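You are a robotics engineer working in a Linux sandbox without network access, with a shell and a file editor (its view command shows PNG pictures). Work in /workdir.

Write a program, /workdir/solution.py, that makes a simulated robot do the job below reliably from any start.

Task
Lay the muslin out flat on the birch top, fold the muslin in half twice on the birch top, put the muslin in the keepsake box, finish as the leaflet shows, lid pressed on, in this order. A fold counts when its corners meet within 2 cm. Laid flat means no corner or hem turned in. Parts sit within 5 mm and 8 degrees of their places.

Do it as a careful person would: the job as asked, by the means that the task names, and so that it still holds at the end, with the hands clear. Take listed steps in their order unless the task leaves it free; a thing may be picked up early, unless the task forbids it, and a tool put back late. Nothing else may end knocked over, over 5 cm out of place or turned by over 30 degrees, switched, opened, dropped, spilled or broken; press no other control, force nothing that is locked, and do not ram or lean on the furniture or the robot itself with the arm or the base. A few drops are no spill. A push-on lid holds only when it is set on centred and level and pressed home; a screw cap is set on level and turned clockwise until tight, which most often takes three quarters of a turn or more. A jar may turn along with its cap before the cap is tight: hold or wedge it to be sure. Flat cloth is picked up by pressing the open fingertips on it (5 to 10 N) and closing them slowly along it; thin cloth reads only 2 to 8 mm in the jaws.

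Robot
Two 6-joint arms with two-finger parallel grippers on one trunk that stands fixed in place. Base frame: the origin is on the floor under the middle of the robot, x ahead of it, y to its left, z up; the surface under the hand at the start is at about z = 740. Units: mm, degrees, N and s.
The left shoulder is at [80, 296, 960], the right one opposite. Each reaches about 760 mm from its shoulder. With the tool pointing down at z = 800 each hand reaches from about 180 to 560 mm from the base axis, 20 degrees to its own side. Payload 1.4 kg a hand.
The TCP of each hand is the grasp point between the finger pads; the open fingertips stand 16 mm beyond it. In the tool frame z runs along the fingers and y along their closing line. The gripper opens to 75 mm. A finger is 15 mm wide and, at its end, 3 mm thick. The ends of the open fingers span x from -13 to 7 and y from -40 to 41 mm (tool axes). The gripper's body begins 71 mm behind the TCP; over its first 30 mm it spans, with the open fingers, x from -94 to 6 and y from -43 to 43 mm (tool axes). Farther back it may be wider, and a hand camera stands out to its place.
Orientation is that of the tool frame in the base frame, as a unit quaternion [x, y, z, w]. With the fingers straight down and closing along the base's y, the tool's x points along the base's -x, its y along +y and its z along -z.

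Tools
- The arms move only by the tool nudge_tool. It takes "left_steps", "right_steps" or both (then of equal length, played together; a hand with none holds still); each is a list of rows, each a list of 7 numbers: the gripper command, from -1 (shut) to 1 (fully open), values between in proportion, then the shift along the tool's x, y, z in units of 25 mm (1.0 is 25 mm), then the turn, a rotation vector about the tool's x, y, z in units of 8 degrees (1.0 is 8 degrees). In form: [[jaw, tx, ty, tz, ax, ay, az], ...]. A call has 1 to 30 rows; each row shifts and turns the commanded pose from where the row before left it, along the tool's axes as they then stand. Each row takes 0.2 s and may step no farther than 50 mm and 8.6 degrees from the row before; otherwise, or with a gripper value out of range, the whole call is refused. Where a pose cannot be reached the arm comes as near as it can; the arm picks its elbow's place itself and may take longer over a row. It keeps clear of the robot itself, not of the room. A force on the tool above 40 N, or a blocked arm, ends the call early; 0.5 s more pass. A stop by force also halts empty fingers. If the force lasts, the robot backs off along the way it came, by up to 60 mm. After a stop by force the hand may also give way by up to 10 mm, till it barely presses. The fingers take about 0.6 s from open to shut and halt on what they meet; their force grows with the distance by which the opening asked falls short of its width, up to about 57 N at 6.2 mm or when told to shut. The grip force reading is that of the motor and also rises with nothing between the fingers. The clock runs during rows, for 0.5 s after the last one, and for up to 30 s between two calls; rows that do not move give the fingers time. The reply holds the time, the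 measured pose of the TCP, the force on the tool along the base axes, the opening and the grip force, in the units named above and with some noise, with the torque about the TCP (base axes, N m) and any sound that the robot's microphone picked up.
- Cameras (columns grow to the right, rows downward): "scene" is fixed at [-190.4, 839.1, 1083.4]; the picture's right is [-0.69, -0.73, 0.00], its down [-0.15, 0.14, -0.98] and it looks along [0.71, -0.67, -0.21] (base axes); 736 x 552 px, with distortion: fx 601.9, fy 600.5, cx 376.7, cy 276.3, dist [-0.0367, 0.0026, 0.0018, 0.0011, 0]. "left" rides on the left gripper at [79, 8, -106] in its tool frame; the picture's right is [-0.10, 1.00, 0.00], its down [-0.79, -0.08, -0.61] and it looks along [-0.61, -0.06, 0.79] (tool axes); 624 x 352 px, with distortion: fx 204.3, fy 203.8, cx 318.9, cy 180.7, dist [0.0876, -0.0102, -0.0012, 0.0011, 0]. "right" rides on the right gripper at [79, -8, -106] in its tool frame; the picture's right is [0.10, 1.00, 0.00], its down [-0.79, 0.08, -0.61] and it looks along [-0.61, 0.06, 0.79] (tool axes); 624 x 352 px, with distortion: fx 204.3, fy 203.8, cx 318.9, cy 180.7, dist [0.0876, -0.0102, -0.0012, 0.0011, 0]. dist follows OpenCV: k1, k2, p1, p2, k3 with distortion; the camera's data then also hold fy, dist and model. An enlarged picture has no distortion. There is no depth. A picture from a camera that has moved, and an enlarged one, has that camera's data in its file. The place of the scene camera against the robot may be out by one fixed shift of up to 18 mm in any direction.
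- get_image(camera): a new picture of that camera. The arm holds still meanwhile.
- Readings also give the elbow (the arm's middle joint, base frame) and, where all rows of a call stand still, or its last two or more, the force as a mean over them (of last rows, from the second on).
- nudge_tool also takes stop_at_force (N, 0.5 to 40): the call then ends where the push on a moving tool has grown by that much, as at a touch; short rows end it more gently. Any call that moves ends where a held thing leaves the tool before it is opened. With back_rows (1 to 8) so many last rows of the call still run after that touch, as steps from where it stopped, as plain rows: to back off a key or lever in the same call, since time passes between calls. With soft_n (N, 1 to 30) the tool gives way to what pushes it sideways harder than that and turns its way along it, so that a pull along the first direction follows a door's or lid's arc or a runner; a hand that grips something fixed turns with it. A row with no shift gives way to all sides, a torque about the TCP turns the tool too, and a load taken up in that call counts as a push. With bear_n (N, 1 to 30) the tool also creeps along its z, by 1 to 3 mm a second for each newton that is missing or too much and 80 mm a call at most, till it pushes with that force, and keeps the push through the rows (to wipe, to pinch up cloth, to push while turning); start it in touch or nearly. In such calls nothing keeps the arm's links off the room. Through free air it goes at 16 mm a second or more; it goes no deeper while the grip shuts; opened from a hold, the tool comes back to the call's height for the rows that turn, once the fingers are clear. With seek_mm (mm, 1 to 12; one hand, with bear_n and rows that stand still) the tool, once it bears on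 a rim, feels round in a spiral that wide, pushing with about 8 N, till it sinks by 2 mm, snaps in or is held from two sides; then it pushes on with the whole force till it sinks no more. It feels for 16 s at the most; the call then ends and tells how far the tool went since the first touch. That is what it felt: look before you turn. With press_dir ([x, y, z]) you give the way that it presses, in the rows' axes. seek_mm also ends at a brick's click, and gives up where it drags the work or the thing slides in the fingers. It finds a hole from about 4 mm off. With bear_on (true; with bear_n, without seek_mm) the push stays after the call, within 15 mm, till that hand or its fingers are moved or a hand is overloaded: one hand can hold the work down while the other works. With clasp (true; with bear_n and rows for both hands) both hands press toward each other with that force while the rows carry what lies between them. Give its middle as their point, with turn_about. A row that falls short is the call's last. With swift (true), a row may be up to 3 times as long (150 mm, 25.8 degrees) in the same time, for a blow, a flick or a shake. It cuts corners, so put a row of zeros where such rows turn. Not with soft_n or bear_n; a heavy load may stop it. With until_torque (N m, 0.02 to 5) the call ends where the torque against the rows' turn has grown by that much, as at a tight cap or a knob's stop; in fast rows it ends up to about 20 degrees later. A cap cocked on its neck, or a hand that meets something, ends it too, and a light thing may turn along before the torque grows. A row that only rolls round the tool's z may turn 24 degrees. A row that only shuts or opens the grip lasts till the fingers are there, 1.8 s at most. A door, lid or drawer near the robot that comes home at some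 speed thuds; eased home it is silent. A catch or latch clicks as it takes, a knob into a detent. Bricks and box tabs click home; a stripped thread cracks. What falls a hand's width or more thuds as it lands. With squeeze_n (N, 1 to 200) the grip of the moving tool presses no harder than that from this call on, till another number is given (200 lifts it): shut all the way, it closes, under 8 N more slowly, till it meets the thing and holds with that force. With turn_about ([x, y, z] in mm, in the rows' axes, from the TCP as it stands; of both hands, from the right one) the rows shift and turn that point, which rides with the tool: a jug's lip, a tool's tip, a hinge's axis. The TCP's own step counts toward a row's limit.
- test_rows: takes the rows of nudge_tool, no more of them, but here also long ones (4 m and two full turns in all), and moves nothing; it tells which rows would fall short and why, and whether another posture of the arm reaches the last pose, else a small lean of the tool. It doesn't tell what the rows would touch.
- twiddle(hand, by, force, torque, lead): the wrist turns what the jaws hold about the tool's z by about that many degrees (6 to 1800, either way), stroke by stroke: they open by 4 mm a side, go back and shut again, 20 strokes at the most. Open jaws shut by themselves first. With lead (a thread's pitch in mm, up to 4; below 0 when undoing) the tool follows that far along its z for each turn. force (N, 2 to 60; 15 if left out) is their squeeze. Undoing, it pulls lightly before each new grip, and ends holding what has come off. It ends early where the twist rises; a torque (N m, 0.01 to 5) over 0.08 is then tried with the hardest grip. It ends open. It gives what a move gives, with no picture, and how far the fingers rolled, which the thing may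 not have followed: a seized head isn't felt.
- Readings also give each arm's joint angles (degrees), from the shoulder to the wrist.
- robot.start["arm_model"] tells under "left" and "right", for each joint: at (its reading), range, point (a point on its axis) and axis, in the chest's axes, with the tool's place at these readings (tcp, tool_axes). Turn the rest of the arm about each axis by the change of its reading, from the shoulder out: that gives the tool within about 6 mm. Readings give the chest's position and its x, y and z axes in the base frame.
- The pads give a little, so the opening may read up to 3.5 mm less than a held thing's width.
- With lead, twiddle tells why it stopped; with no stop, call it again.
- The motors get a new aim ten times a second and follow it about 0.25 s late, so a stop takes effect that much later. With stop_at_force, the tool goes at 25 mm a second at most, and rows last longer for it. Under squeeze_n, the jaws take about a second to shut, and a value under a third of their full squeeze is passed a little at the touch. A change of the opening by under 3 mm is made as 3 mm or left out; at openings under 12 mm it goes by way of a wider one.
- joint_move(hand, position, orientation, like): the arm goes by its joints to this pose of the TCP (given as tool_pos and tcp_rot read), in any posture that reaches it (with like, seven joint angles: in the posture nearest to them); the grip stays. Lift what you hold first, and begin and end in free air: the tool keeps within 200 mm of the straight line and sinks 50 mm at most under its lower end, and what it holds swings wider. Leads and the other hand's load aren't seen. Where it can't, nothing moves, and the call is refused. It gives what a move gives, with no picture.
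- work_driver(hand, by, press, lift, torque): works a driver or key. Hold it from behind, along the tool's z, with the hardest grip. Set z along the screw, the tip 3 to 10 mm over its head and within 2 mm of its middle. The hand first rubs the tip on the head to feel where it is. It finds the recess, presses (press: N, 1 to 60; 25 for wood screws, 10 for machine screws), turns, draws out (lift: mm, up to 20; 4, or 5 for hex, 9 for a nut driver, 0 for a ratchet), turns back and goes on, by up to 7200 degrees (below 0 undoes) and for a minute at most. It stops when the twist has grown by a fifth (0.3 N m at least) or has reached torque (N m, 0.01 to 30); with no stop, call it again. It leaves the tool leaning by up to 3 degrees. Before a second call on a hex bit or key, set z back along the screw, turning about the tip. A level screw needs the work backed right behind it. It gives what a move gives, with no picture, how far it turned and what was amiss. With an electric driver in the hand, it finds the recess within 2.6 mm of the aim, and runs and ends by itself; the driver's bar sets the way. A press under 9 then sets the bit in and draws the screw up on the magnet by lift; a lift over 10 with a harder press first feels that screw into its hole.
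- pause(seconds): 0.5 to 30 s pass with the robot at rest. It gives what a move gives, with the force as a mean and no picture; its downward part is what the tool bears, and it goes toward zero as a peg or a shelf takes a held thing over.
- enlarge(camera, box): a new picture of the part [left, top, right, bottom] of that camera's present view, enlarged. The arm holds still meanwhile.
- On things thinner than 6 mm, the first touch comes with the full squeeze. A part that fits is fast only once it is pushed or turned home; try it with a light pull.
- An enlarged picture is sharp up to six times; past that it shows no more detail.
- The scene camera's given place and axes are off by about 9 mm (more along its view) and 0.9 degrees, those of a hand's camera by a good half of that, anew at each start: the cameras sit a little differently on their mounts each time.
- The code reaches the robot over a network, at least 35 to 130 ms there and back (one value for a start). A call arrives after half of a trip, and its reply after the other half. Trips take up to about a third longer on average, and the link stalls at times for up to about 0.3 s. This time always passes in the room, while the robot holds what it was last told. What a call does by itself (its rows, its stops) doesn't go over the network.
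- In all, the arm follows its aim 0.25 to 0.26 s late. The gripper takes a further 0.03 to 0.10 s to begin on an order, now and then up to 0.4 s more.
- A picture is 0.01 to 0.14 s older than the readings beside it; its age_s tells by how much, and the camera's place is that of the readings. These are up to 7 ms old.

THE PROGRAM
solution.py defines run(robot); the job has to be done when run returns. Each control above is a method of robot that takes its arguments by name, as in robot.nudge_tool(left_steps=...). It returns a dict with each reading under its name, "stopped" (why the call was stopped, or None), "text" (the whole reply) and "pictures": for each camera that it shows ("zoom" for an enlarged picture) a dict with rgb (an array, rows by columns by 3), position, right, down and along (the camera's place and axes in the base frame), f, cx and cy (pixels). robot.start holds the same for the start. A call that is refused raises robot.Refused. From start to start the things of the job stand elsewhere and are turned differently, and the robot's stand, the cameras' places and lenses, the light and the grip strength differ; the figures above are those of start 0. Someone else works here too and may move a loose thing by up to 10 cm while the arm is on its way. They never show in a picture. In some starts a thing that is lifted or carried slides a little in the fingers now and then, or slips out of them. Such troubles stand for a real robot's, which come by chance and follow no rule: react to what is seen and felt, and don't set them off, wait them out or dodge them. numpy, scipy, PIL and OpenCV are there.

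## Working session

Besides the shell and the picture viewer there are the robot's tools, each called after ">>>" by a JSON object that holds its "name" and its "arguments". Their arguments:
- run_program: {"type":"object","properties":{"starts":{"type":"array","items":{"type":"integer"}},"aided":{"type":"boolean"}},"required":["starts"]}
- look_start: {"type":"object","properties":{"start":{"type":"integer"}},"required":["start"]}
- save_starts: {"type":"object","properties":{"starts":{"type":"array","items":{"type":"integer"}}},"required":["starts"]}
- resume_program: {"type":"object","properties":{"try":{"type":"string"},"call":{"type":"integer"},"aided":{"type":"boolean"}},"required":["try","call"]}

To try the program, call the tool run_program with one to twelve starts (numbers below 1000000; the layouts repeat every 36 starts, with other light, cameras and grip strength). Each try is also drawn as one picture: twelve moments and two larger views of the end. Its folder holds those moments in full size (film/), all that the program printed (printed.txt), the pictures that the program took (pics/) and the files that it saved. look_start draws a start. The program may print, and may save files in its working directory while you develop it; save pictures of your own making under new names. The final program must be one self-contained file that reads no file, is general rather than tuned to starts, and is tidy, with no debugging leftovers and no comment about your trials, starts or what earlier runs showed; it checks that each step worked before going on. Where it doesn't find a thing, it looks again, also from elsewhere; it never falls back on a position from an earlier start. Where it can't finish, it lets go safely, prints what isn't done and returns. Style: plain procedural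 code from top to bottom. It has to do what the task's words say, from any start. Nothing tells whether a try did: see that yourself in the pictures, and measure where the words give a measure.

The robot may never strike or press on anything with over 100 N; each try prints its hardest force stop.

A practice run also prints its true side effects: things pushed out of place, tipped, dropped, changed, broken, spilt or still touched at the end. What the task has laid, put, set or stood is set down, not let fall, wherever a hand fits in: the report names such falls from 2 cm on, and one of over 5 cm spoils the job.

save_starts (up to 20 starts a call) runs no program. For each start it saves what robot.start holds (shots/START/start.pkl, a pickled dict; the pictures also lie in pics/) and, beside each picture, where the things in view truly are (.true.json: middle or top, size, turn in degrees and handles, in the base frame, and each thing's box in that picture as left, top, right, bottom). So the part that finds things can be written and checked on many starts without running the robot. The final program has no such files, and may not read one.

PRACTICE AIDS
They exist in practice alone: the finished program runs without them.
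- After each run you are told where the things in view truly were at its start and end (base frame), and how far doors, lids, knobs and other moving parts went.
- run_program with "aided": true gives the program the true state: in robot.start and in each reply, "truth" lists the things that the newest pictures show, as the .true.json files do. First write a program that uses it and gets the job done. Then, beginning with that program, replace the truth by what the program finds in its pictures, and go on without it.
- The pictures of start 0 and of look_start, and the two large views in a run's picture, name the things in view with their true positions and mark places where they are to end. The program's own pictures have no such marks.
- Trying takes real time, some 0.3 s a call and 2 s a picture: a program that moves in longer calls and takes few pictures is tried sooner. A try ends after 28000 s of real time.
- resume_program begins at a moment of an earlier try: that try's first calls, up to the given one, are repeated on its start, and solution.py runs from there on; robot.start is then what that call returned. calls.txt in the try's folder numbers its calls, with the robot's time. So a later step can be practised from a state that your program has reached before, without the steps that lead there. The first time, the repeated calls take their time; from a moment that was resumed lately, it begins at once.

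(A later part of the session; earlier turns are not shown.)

```bash
cd /workdir && cat src/p3_cloth.py
```

```text
# ---------------------------------------------------------------- room for the hands

MUSLIN = 271.
RING = np.array([[-44, 0, 0] + 50 * heading(a) for a in range(0, 360, 30)])
HAND_SHAPE = np.vstack([RING - z * Z for z in (71, 120, 166)]
                       + [[[x, y, z] for x in (55, 100) for y in (-28, 28) for z in (-95, -125)]]
                       + [[[0, y, z] for y in (-30, 30) for z in (FINGERTIP, -12, -40)]])
OBSTACLES = (('box', (104, 104, 70)), ('lid', (108, 108, 20)), ('lid', (20, 20, 48)), ('tray', (28, 100, 20)))


def clear(pose, margin=10):
    """Whether a hand in that pose stays off the box, the lid and the tray."""
    return not any(np.all(abs((placed(HAND_SHAPE, pose) - THINGS[name][0]) @ THINGS[name][1]) < np.add(size, margin), 1).any()
                   for name, size in OBSTACLES)


def apart(poses):
    left, right = (placed(HAND_SHAPE, poses[hand]) for hand in HANDS)
    return np.linalg.norm(left[:, None] - right, axis=-1).min() > 45


def lane(forward=0., left=0., z=TABLE):
    """A point of the free lane between box and lid, measured from the middle of its near end."""
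    return at_height(STATE['lane'] + [forward, left, 0], z)


# ---------------------------------------------------------------- seeing the muslin

def muslin_outline(views, middle):
    """Points 2 mm apart round the part of the table that some view shows green and none shows bare."""
    grid = ground(middle, (640, 840), TABLE + 2, 1.5)
    pixels = [project(view, grid) for view in views]
    green, wood = (np.any([sample(colour(view, name), at) > 0 for view, at in zip(views, pixels)], 0)
                   for name in ('green', 'wood'))
    mask = cv2.morphologyEx(np.uint8(green & ~wood), cv2.MORPH_OPEN, np.ones((3, 3), np.uint8))
    contours = cv2.findContours(mask, cv2.RETR_EXTERNAL, cv2.CHAIN_APPROX_NONE)[0]
    if not contours or max(map(cv2.contourArea, contours)) < 1500:
        return None
    cells = max(contours, key=cv2.contourArea)[:, 0]
    points = grid[cells[:, 1], cells[:, 0], :2]
    points = (points + np.roll(points, 1, 0) + np.roll(points, -1, 0)) / 3
    run = np.r_[0, np.cumsum(distance(points[1:], points[:-1]))]
    along = np.arange(0, run[-1], 2)
    return np.stack([np.interp(along, run, points[:, 0]), np.interp(along, run, points[:, 1]), 0 * along + TABLE], 1)


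def see_muslin():
    for height, aside in ((1020, 150), (1100, 260)):
        move_both({hand: leaning(hand, lane(120, aside * SIDE[hand], height), downward(-80 * SIDE[hand], 12))
                   for hand in HANDS}, jaw=75, rest=2)
        views = [picture(hand) for hand in HANDS]
        edge = muslin_outline(views, lane(120))
        if edge is not None:
            return views, edge
    raise RuntimeError('the muslin is not to be seen')


def spread(edge):
    """The share of the muslin's area that its outline covers."""
    return cv2.contourArea(np.float32(edge[:, :2])) / MUSLIN ** 2


def tips(views, edge):
    """The outline's tips: place, way inward, and doubt that it is a free corner, which is sharp and unshaded."""
    def angles(steps):
        a, b = ((np.roll(edge, s, 0) - edge)[:, :2] @ [1, 1j] for s in (steps, -steps))
        return np.degrees(np.angle(a / b)) % 360, np.angle(a / abs(a) + b / abs(b), deg=True)

    (wide, inward), (fine, _) = angles(15), angles(5)
    if np.mean(wide) > 180:
        wide, fine = 360 - wide, 360 - fine
    sharpest = np.min([np.roll(wide + fine, s) for s in range(-12, 13)], 0)
    grid = ground(edge.mean(0), (460, 460), TABLE + 2, 2.)
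    mask = cv2.fillPoly(np.zeros(grid.shape[:2], np.uint8), [np.int32((edge - grid[0, 0])[:, 1::-1] / 2 + .5)], 1)
    inside = grid[cv2.erode(mask, np.ones((5, 5), np.uint8)) > 0]
    levels = [sample(view['rgb'][..., 1], project(view, inside)) for view in views]
    light = np.min([level / (np.percentile(level, 70) + .01) for level in levels], 0)
    found = []
    for i in np.nonzero((wide + fine == sharpest) & (wide < 140))[0]:
        shade = 1 - np.percentile(np.r_[light[distance(inside, edge[i]) < 40], 1], 5)
        doubt = max(wide[i] - 95, 0) / 20 + max(fine[i] - 120, 0) / 30 + 3 * np.clip(shade - .1, 0, .5)
        found.append((edge[i], heading(inward[i]), doubt))
    return found


def rectangle(edge):
    """The outline's enclosing rectangle: its pose, its length and width, and the outline's four corners."""
    middle, size, yaw = cv2.minAreaRect(np.float32(edge[:, :2]))
    size = np.array(size if abs(wrap(yaw, 180)) < 45 else size[::-1])
    pose = at_height(middle, TABLE), turn(wrap(yaw, 90) * Z)
    corners = {(end, hand): edge[np.argmax(edge @ pose[1] @ [end, SIDE[hand], 0])] for end in (-1, 1) for hand in HANDS}
    return pose, size, corners


def corner_gaps(edge):
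    pose, size, corners = rectangle(edge)
    return np.array([distance(point, placed([end * size[0] / 2, SIDE[hand] * size[1] / 2, 0], pose))
                     for (end, hand), point in corners.items()])


def is_square(edge):
    return spread(edge) > .9 and rectangle(edge)[1].min() > MUSLIN - 14


# ---------------------------------------------------------------- handling the muslin

LAY = [(70, 296), (45, 294), (22, 290), (8, 284), (0, 278), (0, 274), (0, 272), (0, 272), (0, 272), (25, 265),
       (50, 258), (78, 249), (106, 236), (135, 217), (163, 192), (191, 162), (219, 131), (247, 99), (275, 68)]
ARCH = [(.04, 30), (.13, 54), (.25, 74), (.38, 86), (.5, 90), (.62, 84), (.75, 68), (.86, 48), (.94, 30)]


def pinch_pose(hand, spot, yaw, pitch):
    rotation = downward(yaw, pitch)
    pose = spot - rotation @ [np.clip(pitch, -5, 5), 0, FINGERTIP], rotation
    fits = reachable(hand, pose, 5) and reachable(hand, (pose[0] + 25 * Z, rotation), 2) and clear(pose)
    return pose if fits else None


def corner_pinch(hand, tip, yaw, pitch):
    """The pose in which one finger lands inside that tip and the other beside the cloth, so that the edge rides up."""
    point, inward = tip[:2]
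    closing = heading(yaw + 90) * np.sign(heading(yaw + 90) @ inward)
    return pinch_pose(hand, point + 20 * inward - (13 - 6 * STATE['misses']) * closing, yaw, pitch)


def facing(hand, trail):
    return -SIDE[hand] * (85 + STATE['k'] * trail)


def pair_poses(ends, trail):
    """Poses in which the hands face each other and pinch two tips; trail tells if the cloth lies beyond them."""
    axis, options = bearing(ends['left'][0] - ends['right'][0]) - 90, {}
    for hand in HANDS:
        tries = [(splay ** 2 + pitch ** 2, corner_pinch(hand, ends[hand], axis + facing(hand, trail) + splay, pitch))
                 for splay in (-45, -30, -15, 0, 15, 30, 45) for pitch in range(8, 45, 6)]
        options[hand] = [option for option in tries if option[1]]
    pairs = [(a + b, {'left': left, 'right': right}) for a, left in options['left'] for b, right in options['right']]
    return next((poses for _, poses in sorted(pairs, key=lambda pair: pair[0]) if apart(poses)), None)


def single_pose(hand, spot, closing):
    """The most upright pose with the fingers' ends at that spot, closing about along that way."""
    tries = [(splay, pitch, flip) for splay in (0, -15, 15, -30, 30) for pitch in range(-16, 41, 8) for flip in (-90, 90)]
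    for splay, pitch, flip in sorted(tries, key=lambda option: 2 * option[0] ** 2 + option[1] ** 2):
        yaw = bearing(closing) + flip + splay
        pose = abs(wrap(yaw - azimuth(hand, spot))) < 100 and pinch_pose(hand, spot, yaw, pitch)
        if pose:
            return pose
    return None


def holding(hand):
    return JAW[hand] == 0 and opening(hand) > .5


def lift(hands, height, **options):
    return move_both({hand: raised(hand, aimed(hand), height) for hand in hands}, **options)


def pinch(poses, width=38., press=12.):
    """Presses the open fingertips on the cloth and closes them along it. True if every hand holds some."""
    move_both({hand: raised(hand, pose, 100) for hand, pose in poses.items()}, jaw=width)
    near = {hand: (pose[0] + 14 * Z, pose[1]) for hand, pose in poses.items()}
    if move_both(near, step=25):
        home_in(near, 2.5, 2)
        lift(poses, -14 - press, step=6)
        grip(poses, 0)
        lift(poses, 14 + press, step=12)
    held = all(holding(hand) for hand in poses)
    STATE['misses'] = 0 if held else (STATE['misses'] + 1) % 4
    if not held:
        let_go(list(poses))
    return held


def let_go(hands):
    grip(hands, 60)
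    lift(hands, 110, step=30)


def abreast(middle, half, trail, axis=90.):
    """Poses of the hands facing each other across middle, leant back as far as their reach and their bodies need."""
    poses, least = {}, int(np.clip((120 - half) * .55, 8, 42))
    for hand in HANDS:
        point, yaw = middle + SIDE[hand] * half * heading(axis), axis - 90 + facing(hand, trail)
        tries = [(point, downward(yaw + ease * SIDE[hand] * trail, pitch))
                 for ease in (0, 10, 20, 30) for pitch in range(least, least + (23 if point[2] < 800 else 1), 2)]
        poses[hand] = (next((pose for pose in tries if reachable(hand, pose, 5)), None)
                       or leaning(hand, point, downward(axis - 90 - 85 * SIDE[hand], least)))
    return poses


def glide(poses, **options):
    return play({hand: [pair[hand] for pair in poses] for hand in HANDS}, **options)


def span():
    return distance(where('left')[0], where('right')[0])


def runway(trail, run, height):
    return lane(170 + trail * (165 - run), 0, TABLE + height)


def hang(trail, tension):
    """Lifts the muslin and draws the hands apart until it is taut between them. Gives half of their distance."""
    left, right = (aimed(hand)[0] for hand in HANDS)
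    half, axis = min(span() / 2, 120), bearing(left - right)
    start, end = at_height((left + right) / 2, 860), runway(trail, 120, 292)
    lift(HANDS, 45)
    move_both(abreast(start, half, 0, np.clip(axis, 30, 150)))
    glide([abreast(start + part * (end - start), half, trail * part, axis + (90 - axis) * max(part, .3))
           for part in np.linspace(0, 1, 8)[1:]], rest=1)
    lag = min(2 * half - span(), 0)
    while half < 136 and 2 * half - span() < tension + lag and all(map(holding, HANDS)):
        half += 5
        move_both(abreast(end, half, trail))
    return span() / 2


def lay(half, trail):
    """Lets the hanging muslin down while the hands draw it along the lane, so that its lower hem trails."""
    height = STATE['height']
    glide([abreast(runway(trail, run, z), half, trail) for run, z in LAY])
    poses = abreast(runway(trail, 310 - height / 2, FINGERTIP + height), half - STATE['ease'], trail)
    move_both(poses, step=15)
    home_in(poses, 4, 1)
    let_go(HANDS)


def best_pair(views, edge, dice, avoid):
    """Pinch poses on the two tips that most likely are neighbouring corners, and the side where the cloth lies."""
    found, options = tips(views, edge), []
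    for left in found:
        for right in found:
            gap = left[0] - right[0]
            length = np.linalg.norm(gap)
            if length < 70 or abs(bearing(gap) - 90) > 75:
                continue
            across = np.cross(edge - left[0], gap)[:, 2] / length
            trail = np.sign(across.mean())
            cost = (left[2] + right[2] + min(across.max(), -across.min()) / 30 + abs(bearing(gap) - 90) / 90
                    + min(abs(length - 262) / 35, 2.5) + (length > 295) * 2 + dice() + avoid.get(trail, 0))
            options.append((cost, {'left': left, 'right': right}, trail))
    for _, ends, trail in sorted(options, key=lambda option: option[0]):
        poses = pair_poses(ends, trail)
        if poses:
            return poses, trail
    return None, 0


def drop_in_lane(hand):
    """Carries what one hand holds of the muslin over the lane and lets it down there."""
    rotation = downward(-40 * SIDE[hand])
    lift([hand], 150)
    move(hand, *(leaning(hand, lane(x, y * SIDE[hand], z), rotation)
                 for x, y, z in ((200, 0, 1100), (220, -30, 1020), (160, 20, 900), (60, 70, 790))), step=30)
    let_go([hand])


def nearer_hand(point):
    """The hand on that point's side of the lane; the other one is moved out of its way."""
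    hand = HANDS[int(point[1] < lane()[1])]
    park(HANDS[hand == 'left'])
    return hand


def fetch_muslin(views, edge):
    """Takes the muslin by one tip and brings it into the lane."""
    for point, inward, _ in sorted(tips(views, edge), key=lambda tip: tip[2] + distance(tip[0], lane(130)) / 100):
        hand = nearer_hand(point)
        pose = single_pose(hand, point + 12 * inward, inward)
        if pose:
            return pinch({hand: pose}) and drop_in_lane(hand)
    raise RuntimeError('the muslin lies out of reach')


def shake_out(poses, trail, tension):
    """Hangs the muslin between the hands and lays it down again. True if both hands kept their hold."""
    if not pinch(poses):
        return False
    half = hang(trail, tension)
    held = [hand for hand in HANDS if holding(hand)]
    if len(held) == 2:
        lay(half, trail)
    elif held:
        park(HANDS[held[0] == 'left'], jaw=75)
        drop_in_lane(held[0])
    return len(held) == 2


def pull_corner(edge, key, hover):
    """Takes one corner of the nearly square muslin and draws it out. Hovering, it finds only a flap on top."""
    pose, size, corners = rectangle(edge)
    inward = -unit(pose[1] @ [key[0], SIDE[key[1]], 0])
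    point = placed([key[0] * size[0] / 2, SIDE[key[1]] * size[1] / 2, 0], pose)
    point = point + inward * ((corners[key] - point) @ inward) if hover else corners[key]
    hand = nearer_hand(point)
    grasp = single_pose(hand, point + 6 * inward, inward)
    if not grasp or not (pinch({hand: grasp}, 60, -2) if hover else pinch({hand: grasp})):
        STATE['misses'] = 0
        return False
    goal = grasp[0] - 14 * inward + 22 * Z, grasp[1]
    goal = goal if reachable(hand, goal) and clear(goal) else raised(hand, grasp, 22)
    move(hand, raised(hand, grasp, 36), goal, step=12)
    let_go([hand])
    return True


def flatten():
    """Works on the muslin until it lies flat in the lane, and gives its outline then."""
    dice, avoid, pulled, turn_over, before = np.random.default_rng(1), {}, {}, True, 0
    for attempt in range(24):
        views, edge = see_muslin()
        (middle, rotation), size, corners = rectangle(edge)
        gaps = dict(zip(corners, corner_gaps(edge)))
        turned = [key for key in corners if gaps[key] > (25 if pulled.get(key) else 13)]
        if is_square(edge):
            in_lane = abs(middle[1] - lane()[1]) < 35 and abs(middle[0] - lane(150)[0]) < 35 and abs(bearing(rotation[:, 0])) < 12
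            if not turned and spread(edge) > .96 - attempt * .002 and in_lane:
                return edge
            key = max((key for key in turned if key not in pulled), key=gaps.get, default=None)
            if key:
                a, b = (corners[key] - corners[other] for other in ((-key[0], key[1]), (key[0], HANDS[key[1] == 'left'])))
                found = [tip for tip in tips(views, edge) if distance(tip[0], corners[key]) < 10 and tip[2] < 1.6]
                pulled[key] = pull_corner(edge, key, not found)
                continue
            hidden = [key for key in turned if not pulled[key]]
            if hidden:
                turn_over, avoid = True, {-hidden[0][0]: 6}
        stale = spread(edge) < min(before + .05, .8)
        poses, trail = best_pair(views, edge, lambda: dice.random() * (2 * stale + STATE['misses']), avoid)
        before = spread(edge)
        if not poses:
            fetch_muslin(views, edge)
            continue
        trail = -trail if turn_over or spread(edge) < .45 else trail
        if shake_out(poses, trail, 5 if is_square(edge) else 12):
            avoid, pulled, turn_over = {trail: 2.5}, {}, False
    raise RuntimeError('the muslin does not lie flat')


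def fold_forward(edge):
    """Brings the far corners onto the near ones."""
    pose, _, corners = rectangle(edge)
    poses = pair_poses({hand: (corners[1, hand], -unit(pose[1] @ [1, SIDE[hand], 0])) for hand in HANDS}, -1)
    if not poses or not pinch(poses):
        return False
    axis = bearing(corners[-1, 'left'] - corners[-1, 'right'])
    start, half = (where('left')[0] + where('right')[0]) / 2, span() / 2 + 1
    goal = (corners[-1, 'left'] + corners[-1, 'right']) / 2 + 13 * heading(axis - 90)
    glide([abreast(at_height(start + part * (goal - start), TABLE + FINGERTIP + z), half, 2 * part - 1, axis)
           for part, z in ARCH])
    poses = abreast(at_height(goal, TABLE + FINGERTIP + 10), half, 1, axis)
    move_both(poses, step=15)
    home_in(poses, 2, 3)
    held = all(map(holding, HANDS))
    let_go(HANDS)
    return held


def fold_sideways(edge):
    """Brings the right end of the folded strip onto its left end."""
    pose, size, corners = rectangle(edge)
    forward, left = pose[1][:, 0], pose[1][:, 1]
    park('right')
    grasp = single_pose('left', corners[-1, 'right'] + STATE['along'] * forward + (4 + 6 * STATE['misses']) * left, left)
    if not grasp or not pinch({'left': grasp}):
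        return False
    start = where('left')[0]
    goal = start + corners[-1, 'left'] - corners[-1, 'right'] - 18 * left
    play({'left': [leaning('left', at_height(start + part * (goal - start), TABLE + FINGERTIP + z), grasp[1])
                   for part, z in ARCH]})
    poses = {'left': leaning('left', at_height(goal, TABLE + FINGERTIP + 12), grasp[1])}
    move_both(poses, step=15)
    home_in(poses, 2, 3)
    held = holding('left')
    grip(['left'], 36)
    lift(['left'], 110, step=30)
    return held


def stow_muslin(edge):
    """Takes the folded muslin by its last crease, draws it over the rim and lays it in the front of the box."""
    pose, size, _ = rectangle(edge)
    park('right')
    grasp = single_pose('left', placed([-10, 6 + 6 * STATE['misses'] - size[1] / 2, 0], pose), pose[1][:, 1])
    if not grasp or not pinch({'left': grasp}, 50):
        return False
    box = THINGS['box']
    rotation = box[1] @ downward()
    way = [(grasp[0] + [0, y, z], grasp[1]) for y, z in ((20, 60), (50, 120), (70, 170))]
    way += [(placed([-40, y, z], box), rotation) for y, z in ((-130, 190), (-60, 170), (0, 125), (35, 75), (50, 32))]
    move('left', *(leaning('left', *pose) for pose in way), step=22)
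    held = holding('left')
    grip(['left'], 30)
    lift(['left'], 110, step=30)
    return held
```

```bash
cd /workdir/dev && for f in mk.sh dbg.py x0.py x1.py c4.py x2.py x3.py e19.py e20.py e22.py res.py; do echo "#### $f"; cat $f; done
```

```text
#### mk.sh
cd /workdir; cat src/p[1-8]*.py > dev/sol.py; F=""; for n in "$@"; do F="$F dev/$n.py"; done; cat dev/sol.py dev/dbg.py dev/x0.py $F > solution.py; python3 -m py_compile solution.py; date
#### dbg.py


# ================= development layer
import pickle, time, traceback
np.set_printoptions(precision=1, suppress=True, linewidth=220)
DBG = {'views': [], 'calls': 0, 'truth': {}, 'marks': {}}
def say(*a):
    if 'out' not in DBG: DBG['out'] = open('out.txt', 'w')
    print(f"[{DBG['calls']} t{STATE['reply']['time_s']:.0f}]", *a, file=DBG['out'], flush=True)
def callers(): return [f.name for f in traceback.extract_stack() if f.name not in ('<module>', 'run', 'main', 'call', 'callers', 'as_view', 'picture', '<listcomp>', 'play')][-5:]
class Proxy:
    def __init__(self, robot): self.robot = robot; self.start = robot.start; self.Refused = robot.Refused; self.note(robot.start)
    def note(self, r):
        if 'truth' in r: DBG['truth'].update({t['name']: t for t in r['truth']})
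    def __getattr__(self, name):
        def call(**k):
            try: r = getattr(self.robot, name)(**k)
            except self.Refused as e: say('  REFUSED', name, str(e)[:200], callers()); raise
            DBG['calls'] += 1; self.note(r)
            if name in ('nudge_tool', 'joint_move', 'pause'):
                odd = [l[:230] for l in r['text'].split('\n') if not l.startswith(('left_', 'right_', 'chest', 'time_s', 'truth', 'head', 'stops so far')) and 'joints allow' not in l]
                if odd: say('  !!', name, odd, callers(), *[(h, joints(h, AIM[h]), np.array(r[h + '_joint angles'])) for h in HANDS if h + '_steps' in k])
            return r
        return call
_as_view = as_view
def as_view(hand, shot):
    v = _as_view(hand, shot)
    DBG['views'].append(dict({k: w for k, w in v.items() if k != 'rgb'}, png=cv2.imencode('.png', shot['rgb'])[1], gain=BALANCE[hand], call=DBG['calls'],
        tag=callers(), truth=dict(DBG['truth']), things=dict(THINGS), jaw=JAW.get(hand), t=STATE['reply']['time_s']))
    return v
def muslin(tag=''):
    m = DBG['truth'].get('muslin', {})
    say(tag, 'muslin', ' '.join(f'({c[0]:.0f},{c[1]:.0f},{c[2] - 740:.0f})' for c in m.get('own_corners', [])), m.get('lies_open'), m.get('top_z'), {k: v for k, v in m.items() if 'fold' in k})
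    return np.array(m.get('own_corners'))
def state(hand, tag=''):
    r = STATE['reply']; say(' ', tag, hand, where(hand)[0], 'aim', aimed(hand)[0], 'F', r.get(hand + '_mean force', r[hand + '_wrist_force']), 'w', opening(hand), r[hand + '_grip_force'])
def mark(name):
    DBG['marks'][name] = pickle.dumps(dict(call=DBG['calls'], AIM=AIM, JAW=JAW, ERROR=ERROR, THINGS=THINGS, BALANCE=BALANCE, MOUNT=MOUNT, STATE={k: v for k, v in STATE.items() if k not in ('robot', 'reply')})); say('MARK', name)
def restore(robot, blob):
    d = pickle.loads(blob); STATE.update(robot=robot, reply=robot.start)
    for k in ('AIM', 'JAW', 'ERROR', 'THINGS', 'BALANCE', 'MOUNT', 'STATE'): globals()[k].update(d[k])
def run(robot):
    t = time.time()
    try: main(Proxy(robot))
    except Exception: say(traceback.format_exc()); print('EXC', traceback.format_exc().split('\n')[-2])
    finally:
        say('end; real', round(time.time() - t))
        pickle.dump(dict(views=DBG['views'], error=ERROR, things=THINGS, mount=MOUNT, marks=DBG['marks'], state={k: v for k, v in STATE.items() if k not in ('robot', 'reply')}, extra=DBG.get('extra')), open('log.pkl', 'wb'))
#### x0.py
STARTS = {-190.4: 0, -1076.1: 1, -183.2: 2, -150.0: 3, 141.5: 4, 91.3: 5, 145.1: 6, -69.2: 7, 124.0: 8, -431.3: 9, -166.3: 10, 167.9: 11, -263.1: 12, -59.2: 13, -333.3: 14, -29.3: 15, -257.6: 16, 33.6: 17, -447.9: 18, 11.2: 19, -254.6: 20, -1.5: 21, -322.0: 22, 37.2: 23, -107.8: 24, -93.2: 25, -201.4: 26, -19.9: 27, -260.4: 28, 120.2: 29, 113.9: 30, 21.8: 31, 89.6: 32, -731.4: 33, 38.0: 34, -196.0: 35}
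#### x1.py
def start_no(robot):
    return STARTS[round(float(robot.start['pictures']['scene']['position'][0]), 1)]
def T(name): return np.array(DBG['truth'][name]['centre'])
def slide_box(to):
    pos, rot = THINGS['box']; yaw = wrap(bearing(rot[:, 0]), 90)
    pose = pitched('left', placed([-10, -102, 52], THINGS['box']), yaw)
    move('left', raised('left', pose, 45), jaw=30); home_in({'left': raised('left', pose, 45)}, 4)
    move('left', pose, step=20); grip(['left'], 0); state('left', 'box held')
    goal = (pose[0] + at_height(to - pos, 0), pose[1]); move('left', corrected('left', goal, 1), step=15); home_in({'left': goal})
    THINGS['box'] = pos + at_height(where('left')[0] - pose[0], 0), rot
    grip(['left'], 30); shift('left', 50 * Z); say('box', THINGS['box'][0], T('keepsake box'))
def lid_aside():
    box = THINGS['box'][0]; pos, rot = THINGS['lid']; yaw = wrap(bearing(rot[:, 0]), 90)
    x = max(box[0] - 65, 235); y = box[1] - 560
    for n in ('toy brick', 'tooth tin'):
        if T(n)[0] < x + 108 + 38: y = max(y, T(n)[1] + 108 + 40)
    pose = pitched('right', placed([0, 0, 25], THINGS['lid']), 10 + yaw / 2)
    move('right', raised('right', pose, 45), jaw=55); home_in({'right': raised('right', pose, 45)}, 3)
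    move('right', pose, step=20); home_in({'right': pose}); grip(['right'], 0); state('right', 'lid held')
    goal = np.array([x, y, pose[0][2]]), turn(-yaw * Z) @ pose[1]
    move('right', raised('right', pose, 40), raised('right', goal, 40), step=25); home_in({'right': raised('right', goal, 40)}, 4)
    shift('right', -48 * Z, step=15); state('right', 'lid down'); grip(['right'], 55); shift('right', 60 * Z); say('lid', goal[0], T('keepsake lid'), DBG['truth']['keepsake lid']['yaw'])
def prepare(robot):
    begin(robot); calibrate(); STATE['home'] = THINGS['box']; b = THINGS['box'][0]
    STATE['mid'] = b[1] - 228; STATE['near'] = max(b[0] - 90, 245)
    lid_aside(); park('right'); slide_box(b + 55 * Y); park('left')
#### c4.py
def lid_aside():
    box = THINGS['box'][0]; picture('right'); pos = at_height(T('keepsake lid'), THINGS['lid'][0][2]); rot = THINGS['lid'][1]; yaw = wrap(bearing(rot[:, 0]), 90)
    x = max(box[0] - 65, 265); y = box[1] - 560
    for n in ('toy brick', 'tooth tin'):
        if T(n)[0] < x + 108 + 38: y = max(y, T(n)[1] + 108 + 40)
    for _ in range(2):
        pose = pitched('right', pos + 25 * Z, (10 + yaw / 2) if x > 290 else 82 + yaw)
        move('right', raised('right', pose, 45), jaw=55); picture('right'); pos = at_height(T('keepsake lid'), pos[2])
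    home_in({'right': raised('right', pose, 45)}, 3)
    move('right', pose, step=20); home_in({'right': pose}); grip(['right'], 0)
    goal = np.array([x, y, pose[0][2]]), turn(-yaw * Z) @ pose[1]
    move('right', raised('right', pose, 40), raised('right', goal, 40), step=25); home_in({'right': raised('right', goal, 40)}, 4)
    shift('right', -48 * Z, step=15); grip(['right'], 55); shift('right', 60 * Z); say('lid', goal[0], T('keepsake lid'), DBG['truth']['keepsake lid']['yaw'])
    THINGS['lid'] = at_height(goal[0], 746), np.eye(3)
def prepare(robot):
    begin(robot); calibrate(); STATE['home'] = THINGS['box']; b = THINGS['box'][0]; STATE['misses'] = 0
    THINGS['tray'] = at_height(T('little tray'), 746), turn(wrap(DBG['truth']['little tray']['yaw'] + 90, 180) * Z)
    y = max(b[1] - 225, placed([[-28, 100, 0], [28, 100, 0]], THINGS['tray'])[:, 1].max() + 170)
    STATE['lane'] = np.array([max(b[0] - 105, 255), y, TABLE])
    lid_aside(); park('right'); slide_box(np.array([b[0], y + 288, TABLE])); park('left')
def grips(): return [(opening(h), STATE['reply'][h + '_grip_force']) for h in HANDS]
def logged(name, after=None):
    f = globals()[name]
    def g(*a, **k):
        r = f(*a, **k); (after or (lambda r, *a, **k: say(' ', name, '->', r, [x for x in a if isinstance(x, (tuple, bool, int, float, np.floating))])))(r, *a, **k); return r
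    globals()[name] = g
def _seen(r):
    views, edge = r; STATE['n'] = STATE.get('n', -1) + 1; muslin('look %d' % STATE['n']); mark('look%d' % STATE['n'])
    say('   area %.2f' % spread(edge), 'size', rectangle(edge)[1], 'gaps', corner_gaps(edge), 'tips', [(t[0][:2].round().astype(int).tolist(), round(float(t[2]), 1)) for t in tips(views, edge)])
logged('see_muslin', _seen)
logged('pinch', lambda r, p, *a: say('  pinch', r, grips(), *[(q[0].round(), round(bearing(-q[1][:, 0])), round(np.degrees(np.arccos(-q[1][2, 2])))) for q in p.values()]))
logged('hang', lambda r, *a: (say('  span %.0f' % span(), grips()), muslin('hang')))
logged('best_pair', lambda r, *a: say('  side', r[1]))
for n in ('shake_out', 'pull_corner', 'fetch_muslin', 'fold_forward', 'fold_sideways', 'stow_muslin'): logged(n)
def meet(tag):
    C = np.array(DBG['truth']['muslin']['own_corners']); D = np.linalg.norm(C[:, None] - C, axis=-1); muslin(tag); say('MEET', tag, D[np.triu_indices(4, 1)].round())
#### x2.py
def zoom_at(hand, p, half=40):
    v = picture(hand); u = project(v, np.array(p, float)); b = np.clip([u[0] - half, u[1] - half * .56, u[0] + half, u[1] + half * .56], 0, [623, 351, 623, 351])
    as_view(hand, STATE['robot'].enlarge(camera=hand, box=[int(x) for x in b])['pictures']['zoom'])
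def tip_pose(h, p, z, yaw): return next(filter(None, (pinch_pose(h, at_height(p, TABLE + z), yaw, k) for k in (0, 8, 16, 24, 32, 40))))
def corners(): return np.array(DBG['truth']['muslin']['own_corners'])
def gaze(h, p, yaw, pitch=20, back=60, half=70):
    R = downward(yaw, pitch); move(h, leaning(h, p + R @ [-25, 0, -back], R), jaw=75, rest=2); zoom_at(h, p, half)
def shake(hands, v, n):
    rows = {}
    for h in hands:
        d = AIM[h][1].T @ np.array(v, float) / 25; rows[h + '_steps'] = [[-1, *(s * d).tolist(), 0, 0, 0] for s in [1, -1] * n] + [[-1, 0, 0, 0, 0, 0, 0]] * 4
    STATE['reply'] = STATE['robot'].nudge_tool(swift=True, **rows)
def down_at(h, p, z, yaw, jaw=0):
    move(h, tip_pose(h, p, 60, yaw), jaw=jaw); move(h, tip_pose(h, p, 10, yaw), step=20); home_in({h: tip_pose(h, p, 10, yaw)}, 1.5)
    shift(h, (z - 10) * Z, step=5); state(h, 'down')
def inspect(tag, k):
    picture('right'); c = muslin(tag)[k]; h = 'left' if c[1] > lane()[1] else 'right'
    move(h, leaning(h, c + [0, -25 * SIDE[h], 75], downward(-80 * SIDE[h], 5)), jaw=75, rest=2); zoom_at(h, c, 90); muslin('   seen'); shift(h, 80 * Z)
#### x3.py
def slope(h): return round(float(np.degrees(np.arcsin(where(h)[1][2, 1]))), 2)
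def variant(options):
    import os
    for i in range(len(options)):
        try: os.mkdir(f'/workdir/dev/q/{i}'); return options[i]
        except FileExistsError: pass
        except Exception as e: say('no queue', e); return options[0]
def pinch2(poses, width=38., press=12.):
    move_both({hand: raised(hand, pose, 100) for hand, pose in poses.items()}, jaw=width)
    near = {hand: (pose[0] + 14 * Z, pose[1]) for hand, pose in poses.items()}
    log = lambda t: say('  ', t, [(slope(h), where(h)[0] - poses[h][0]) for h in poses], grips())
    move_both(near, step=25); home_in(near, 1.5, 3); log('near')
    lift(poses, -14 - press, step=6); log('pressed')
    grip(poses, 0); log('shut')
    lift(poses, 14 + press, step=12); log('up')
    return all(map(holding, poses))
#### e19.py
def main(robot):
    s = start_no(robot); prepare(robot); i = [0, 8, 12, 22, 26, 31, 29, 14, 5, 15, 33, 24].index(s)
    STATE.update(k=(0, 28)[i % 2], height=(6, 25)[i // 2 % 2], ease=(0, 5)[i // 2 % 2], along=(30, 45, 60)[i % 3]); say('variant', STATE['k'], STATE['height'], STATE['along'])
    edge = flatten(); say('FLAT'); mark('flat')
    for _ in range(3):
        ok = fold_forward(edge); views, edge = see_muslin()
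        if ok: break
    meet('once'); mark('once')
    for _ in range(3):
        ok = fold_sideways(edge); views, edge = see_muslin()
        if ok: break
    meet('twice'); mark('twice')
    for _ in range(3):
        if stow_muslin(edge): break
        views, edge = see_muslin()
    move('left', leaning('left', placed([-20, 0, 200], THINGS['box']), downward(0, 10)), jaw=75, rest=2); picture('left'); meet('stowed'); mark('stowed')
#### e20.py
def slope(h): return round(float(np.degrees(np.arcsin(where(h)[1][2, 1]))), 2)
def pinch2(poses, width=38., press=12.):
    move_both({hand: raised(hand, pose, 100) for hand, pose in poses.items()}, jaw=width)
    near = {hand: (pose[0] + 14 * Z, pose[1]) for hand, pose in poses.items()}
    move_both(near, step=25); home_in(near, 1.5, 3); say('near', [(slope(h), where(h)[0] - poses[h][0]) for h in poses])
    lift(poses, -14 - press, step=6); say('pressed', [(slope(h), where(h)[0] - poses[h][0]) for h in poses])
    for _ in range(1):
        move_both({h: (aimed(h)[0], aimed(h)[1] @ turn(turn_vector(where(h)[1].T @ poses[h][1]) * X)) for h in poses}); say('level', [(slope(h), where(h)[0] - poses[h][0]) for h in poses])
    grip(poses, 0); say('shut', [(slope(h), where(h)[0] - poses[h][0]) for h in poses], grips())
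    lift(poses, 14 + press, step=12); say(grips())
    return all(map(holding, poses))
HALF = [(0, 100), (0, 140), (0, 162), (0, 162), (0, 155), (4, 147), (15, 141), (32, 135), (52, 127), (72, 115), (92, 99), (112, 80), (132, 58), (150, 36)]
def main(robot):
    restore(robot, BLOB); picture('left'); views, edge = see_muslin()
    pose, size, corners = rectangle(edge); axis = bearing(pose[1][:, 1]); poses = {}
    for h in HANDS:
        p = (corners[-1, h] + corners[1, h]) / 2 - 14 * SIDE[h] * pose[1][:, 1]
        poses[h] = next(filter(None, (pinch_pose(h, p, axis - 90 - 90 * SIDE[h], k) for k in (8, 14, 20, 26))))
    pinch2(poses); half = span() / 2 + 3; mid = (where('left')[0] + where('right')[0]) / 2
    move_both(abreast(at_height(mid, 800), half, 0))
    glide([abreast(lane(215 - run, 0, TABLE + z), half, 0) for run, z in HALF[:4]]); picture('left'); picture('right'); muslin('hang')
    glide([abreast(lane(215 - run, 0, TABLE + z), half, 0) for run, z in HALF[4:]] + [abreast(lane(45, 0, TABLE + 24), half, 0)]); let_go(HANDS)
    views, edge = see_muslin(); meet('once'); mark('once')
    pose, size, corners = rectangle(edge); park('right')
    p = sum(corners.values()) / 4; g = next(filter(None, (pinch_pose('left', p, bearing(pose[1][:, 0]), k) for k in (0, 8, 14, 20, 26))))
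    move('right', leaning('right', p + [0, -170, 130], downward(80, 35)))
    pinch2({'left': g}, 50, 14); picture('right'); muslin('pinched')
    R = downward(0); x = p[0]
    play({'left': [leaning('left', at_height(p, TABLE + z), R) for z in (60, 100, 140, 165, 165)]}); picture('right'); picture('left'); muslin('hang'); park('right')
    play({'left': [leaning('left', at_height(p + [0, -60 * k, 0], TABLE + 165), R) for k in (.3, .6, 1, 1)]})
    play({'left': [leaning('left', at_height(p + [0, run - 60, 0], TABLE + z), R) for run, z in HALF[4:] + [(170, 26)]]}); grip(['left'], 30); lift(['left'], 110, step=30)
    views, edge = see_muslin(); meet('twice'); mark('twice')
#### e22.py
HALF = [(0, 112), (4, 104), (14, 99), (28, 94), (44, 86), (60, 76), (76, 62), (92, 46), (106, 30), (120, 16)]
def main(robot):
    restore(robot, BLOB); off, press = variant([(45, 14), (30, 14), (60, 24)]); say('variant', off, press)
    picture('left'); views, edge = see_muslin()
    pose, size, corners = rectangle(edge); f, l = pose[1][:, 0], pose[1][:, 1]; mid = sum(corners.values()) / 4
    at = lambda p: next(filter(None, (pinch_pose('left', p, bearing(f), k) for k in (0, 8, 14, 20, 26))))
    p = mid + (off - size[0] / 2) * f; g = at(p)
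    move('right', leaning('right', mid + [130, -190, 120], downward(115, 25)))
    pinch2({'left': g}, 73, press); zoom_at('right', mid, 80); muslin('pinched')
    def tip(q, z, lean=0): R = turn(-lean * X) @ downward(0); return leaning('left', at_height(q, TABLE + z) - R @ [0, 0, 16], R)
    play({'left': [tip(p, z) for z in (40, 70, 100, 130, 130)]}); zoom_at('right', p + 70 * Z, 110); muslin('hang'); park('right')
    play({'left': [tip(p + [0, -70 * k, 0], 130) for k in (.3, .6, 1, 1)]})
    play({'left': [tip(p + [0, run - 70, 0], z, run / 3) for run, z in HALF]}); grip(['left'], 20); shift('left', [0, 40, 48], step=20); lift(['left'], 60, step=30)
    views, edge = see_muslin(); meet('twice'); mark('twice')
#### res.py
import pickle,sys
b=pickle.load(open(f'/workdir/runs/{sys.argv[1]}/log.pkl','rb'))['marks']
if len(sys.argv)<3: print({k:pickle.loads(v)['call'] for k,v in b.items()})
else:
    b=b[sys.argv[2]]; open('/workdir/dev/x9.py','w').write(f'BLOB = {b!r}\nDBG["calls"] = {pickle.loads(b)["call"]}\n'); print('call',pickle.loads(b)['call'])
```

View /workdir/start0/pics/000_scene.png

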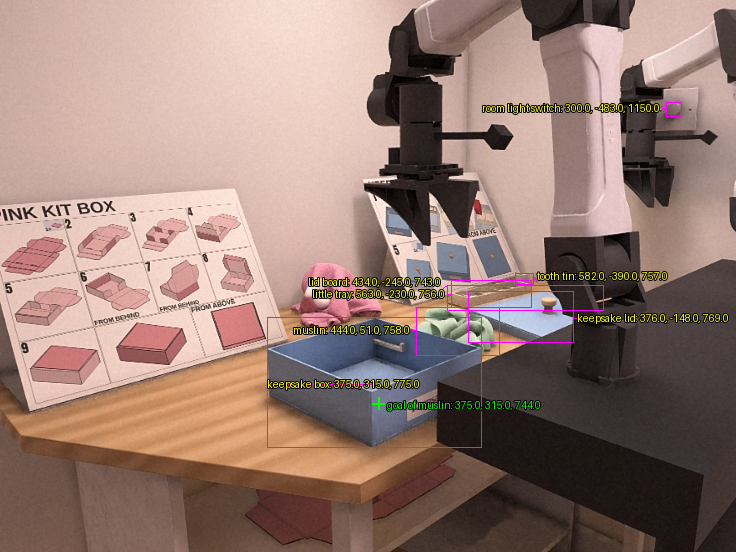

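```bash
cd /workdir
cp src/p3_cloth.py dev/p3_v3.py; cd dev; cat st3.py vl3.py vl2.py; python3 st3.py 027
```

```text
import re,sys,glob
for f in sorted(glob.glob(f'/workdir/runs/{int(sys.argv[1]):03d}_start*/out.txt'),key=lambda f:int(f.split('start')[-1].split('/')[0])):
    s=f.split('start')[-1].split('/')[0]; o=[]
    for l in open(f):
        if '!!' in l: o.append('!'+('S' if 'left the' in l else 'F' if 'force' in l else 'R' if 'as far' in l or 'short' in l else '?'))
        elif ' look ' in l and 'muslin' in l: o.append(l.split('look ')[1].split()[0]+':'+l.split(') ')[-1].split()[0][1:])
        elif 'variant' in l: o.append('('+l.split('variant ')[1].strip()+')')
        elif '  pinch False' in l: o.append('x')
        elif '  side' in l: o.append('s'+l.split()[-1][:-2])
        elif 'shake_out ->' in l: o.append(('L' if 'True' in l else 'l')+('+' if '(1.0)' in l else '-'))
        elif 'pull_corner ->' in l: o.append(('C' if '-> True' in l else 'c')+('h' if 'True]' in l else ''))
        elif 'MEET' in l: o.append(l.split('MEET')[1].strip().replace('. ',' '))
        elif 'fetch' in l or 'FLAT' in l or 'Error' in l or 'fold_' in l: o.append(' '.join(l.split()[2:5]))
    print(s,' '.join(o)); print()
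from off import *
# vl3.py RUN s:a:b,s:a:b N   sequence of looks, with the pinch places
import re
ims=[]; N=int(sys.argv[3])
for sk in sys.argv[2].split(','):
    s,A,B=map(int,sk.split(':')); r=f'../runs/{int(sys.argv[1]):03d}_start{s}'; V=load(r); O=[v for v in V if 'see_muslin' in v['tag']]
    STATE.update(pickle.load(open(r+'/log.pkl','rb'))['state']); mid=lane(170); P={}; n=-1
    for l in open(r+'/out.txt'):
        if ' look ' in l and 'muslin' in l: n=int(l.split('look ')[1].split()[0])
        if '  pinch ' in l: P[n]=('True' in l,[[float(x) for x in m] for m in re.findall(r'array\(\[ *(-?[\d.]+), *(-?[\d.]+), *[\d.]+\]\), (-?\d+)',l)])
    for k in range(A,min(B,len(O)//2)):
        m=O[2*k+1]['truth']['muslin']; a,b=(top(v,mid,(480,480),743) for v in O[2*k:2*k+2])
        im=np.where(((a.max(2)>70)&((np.arange(481)[None]<240)|(b.max(2)<70)))[...,None],a,b).copy(); im=np.clip((im.astype(float)-50)*1.4,0,255).astype(np.uint8)
        px=lambda p:(int(240-(p[1]-mid[1])),int(240-(p[0]-mid[0])))
        for j,c in enumerate(m['own_corners']): cv2.circle(im,px(c),4,(0,0,255),-1); cv2.putText(im,f'{j}',px(c),0,1,(0,0,255),2)
        ok,ps=P.get(k,(0,[]))
        for x,y,w in ps: cv2.line(im,px(np.array([x,y,0])+19*heading(w+90)),px(np.array([x,y,0])-19*heading(w+90)),(255,0,0) if ok else (255,0,255),4)
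        cv2.putText(im,f"{s}.{k} {m.get('lies_open')}",(4,470),0,1.2,(0,255,255),3); ims.append(im)
cv2.imwrite('a.png',mont(ims,N,1380//N))
from off import *
# vl2.py RUN s:k,s:k,... N [size]   enlarged top views of single looks, both cameras
ims=[]; N=int(sys.argv[3]); S=int(sys.argv[4]) if len(sys.argv)>4 else 340
for sk in sys.argv[2].split(','):
    s,k=map(int,sk.split(':')); r=f'../runs/{int(sys.argv[1]):03d}_start{s}'; V=load(r); O=[v for v in V if 'see_muslin' in v['tag']]
    m=O[2*k+1]['truth']['muslin']; mid=np.array(m['centre']); st=S/680
    a,b=(top(v,mid,(S,S),745,st) for v in O[2*k:2*k+2]); ya=camera(O[2*k])[0][1]; 
    im=np.where(((a.max(2)>70)&((np.arange(681)[None]<340)|(b.max(2)<70)))[...,None],a,b).copy()
    im=np.clip((im.astype(float)-60)*1.5,0,255).astype(np.uint8)
    px=lambda p:(int(340-(p[1]-mid[1])/st),int(340-(p[0]-mid[0])/st))
    for j,c in enumerate(m['own_corners']): cv2.circle(im,px(c),3,(0,0,255),-1); cv2.putText(im,f'{j}/{c[2]-740:.0f}',px(c),0,.7,(0,0,255),2)
    cv2.putText(im,f"{s}.{k} {m.get('lies_open')}",(4,32),0,1.2,(0,255,255),3); ims.append(im)
cv2.imwrite('a.png',mont(ims,N,1380//N))
0 (0 6 30) 0:.21 s-1 x l+ 1:.22 s-1 x l+ 2:.21 s-1 L+ 3:.57 s1 L+ 4:.63 s-1 x l- 5:.69 s-1 L- 6:.93 C 7:.96 FLAT x fold_forward -> False 8:.95 fold_forward -> True 9:.43 once [264 268  12  22 258 263.] fold_sideways -> True 10:.24 twice [27 35 39 34 14 42.] stowed [48 55 61 60 18 69.]

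5 (0 6 60) 0:.21 s1 L- 1:.65 s1 L+ 2:.93 s-1 x l- 3:.95 Ch 4:.96 FLAT x fold_forward -> False 5:.95 fold_forward -> True 6:.49 once [ 13 255 241 267 253  32.] fold_sideways -> True 7:.32 twice [164  19  24 165 151  32.] stowed [136  75  21  96 145  91.]

8 (28 6 45) 0:.22 s-1 L+ 1:.46 s-1 x l+ 2:.46 s-1 L- 3:.94 !F x ch 4:.94 Ch 5:.94 x ch 6:.95 s1 L- 7:.94 Ch 8:.96 Ch 9:.95 Ch 10:.96 s-1 L- 11:.77 s-1 L- 12:.48 s-1 L- 13:.47 s-1 L- 14:.48 s-1 L- 15:.5 s-1 L- 16:.5 s-1 L- 17:.57 s-1 x l- 18:.54 s-1 L- 19:.52 s-1 L- 20:.61 s-1 L- 21:.61 s fetch_muslin -> None 22:.28 s1 L- 23:.4 s-1 L+ flatten(); say('FLAT'); mark('flat') muslin does not muslin does not

12 (0 25 60) 0:.23 s1 L- 1:.52 s1 L+ 2:.96 FLAT fold_forward -> True 3:.5 once [261 267   2   8 260 266.] fold_sideways -> True 4:.29 twice [46 54  2 40 48 56.] stowed [47 22 12 26 41 19.]

14 (28 25 45) 0:.22 s-1 x l+ 1:.22 s1 flatten(); say('FLAT'); mark('flat') {hand} hand cannot left hand cannot

15 (28 6 30) 0:.24 s-1 x l+ 1:.26 s1 L- 2:.52 s1 x l+ 3:.56 s1 L+ 4:.92 x ch 5:.93 C 6:.93 Ch 7:.94 s1 L- 8:.94 s1 x l+ 9:.94 Ch 10:.96 Ch 11:.96 Ch 12:.95 s1 x l+ 13:.94 s1 L+ 14:.95 !F x ch 15:.95 Ch 16:.96 Ch 17:.97 C 18:.96 s-1 !R L+ 19:.96 !F x ch 20:.96 x ch 21:.97 Ch 22:.96 s-1 L+ 23:.91 Ch flatten(); say('FLAT'); mark('flat') muslin does not muslin does not

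22 (28 25 30) 0:.23 s1 flatten(); say('FLAT'); mark('flat') {hand} hand cannot left hand cannot

24 (28 25 60) 0:.24 s-1 L+ 1:.85 s-1 x l- 2:.88 Ch 3:.88 c 4:.88 C 5:.91 s1 L+ 6:.87 !F Ch 7:.86 Ch 8:.89 c 9:.89 s1 L- 10:.88 x ch 11:.88 x ch 12:.88 c 13:.88 s-1 L+ 14:.93 x c 15:.94 Ch 16:.95 Ch 17:.96 s-1 x l+ 18:.93 Ch 19:.94 s-1 L+ 20:.81 s-1 x l- 21:.79 s1 L+ 22:.77 s1 L+ 23:.75 s1 L+ flatten(); say('FLAT'); mark('flat') muslin does not muslin does not

26 (0 6 45) 0:.21 s1 flatten(); say('FLAT'); mark('flat') {hand} hand cannot left hand cannot

29 (0 25 30) 0:.24 s1 x l- 1:.25 s1 L- 2:.53 s1 l+ 3:.25 s1 x l- 4:.26 s1 !F L- 5:.32 s1 L- 6:.29 s1 flatten(); say('FLAT'); mark('flat') {hand} hand cannot right hand cannot

31 !R (28 6 60) 0:.23 s-1 L+ 1:.86 s-1 L- 2:.96 Ch 3:.96 Ch 4:.96 s1 L+ 5:.94 x ch 6:.96 Ch 7:.96 Ch 8:.98 s-1 L+ 9:.86 s-1 L- 10:.96 Ch 11:.98 Ch 12:.99 !F x ch 13:.99 s-1 L+ 14:.83 s-1 L- 15:.89 !F x ch 16:.89 x ch 17:.9 Ch 18:.91 s1 !R l- 19:.38 s-1 flatten(); say('FLAT'); mark('flat') {hand} hand cannot left hand cannot

33 (0 25 45) 0:.27 s-1 x l+ 1:.28 s-1 x l+ 2:.27 s1 flatten(); say('FLAT'); mark('flat') {hand} hand cannot left hand cannot
```

```bash
cd /workdir/dev && python3 vl3.py 27 31:0:4,24:0:4,8:0:4,12:0:3,5:2:3 4
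```

```text
(no output)
```

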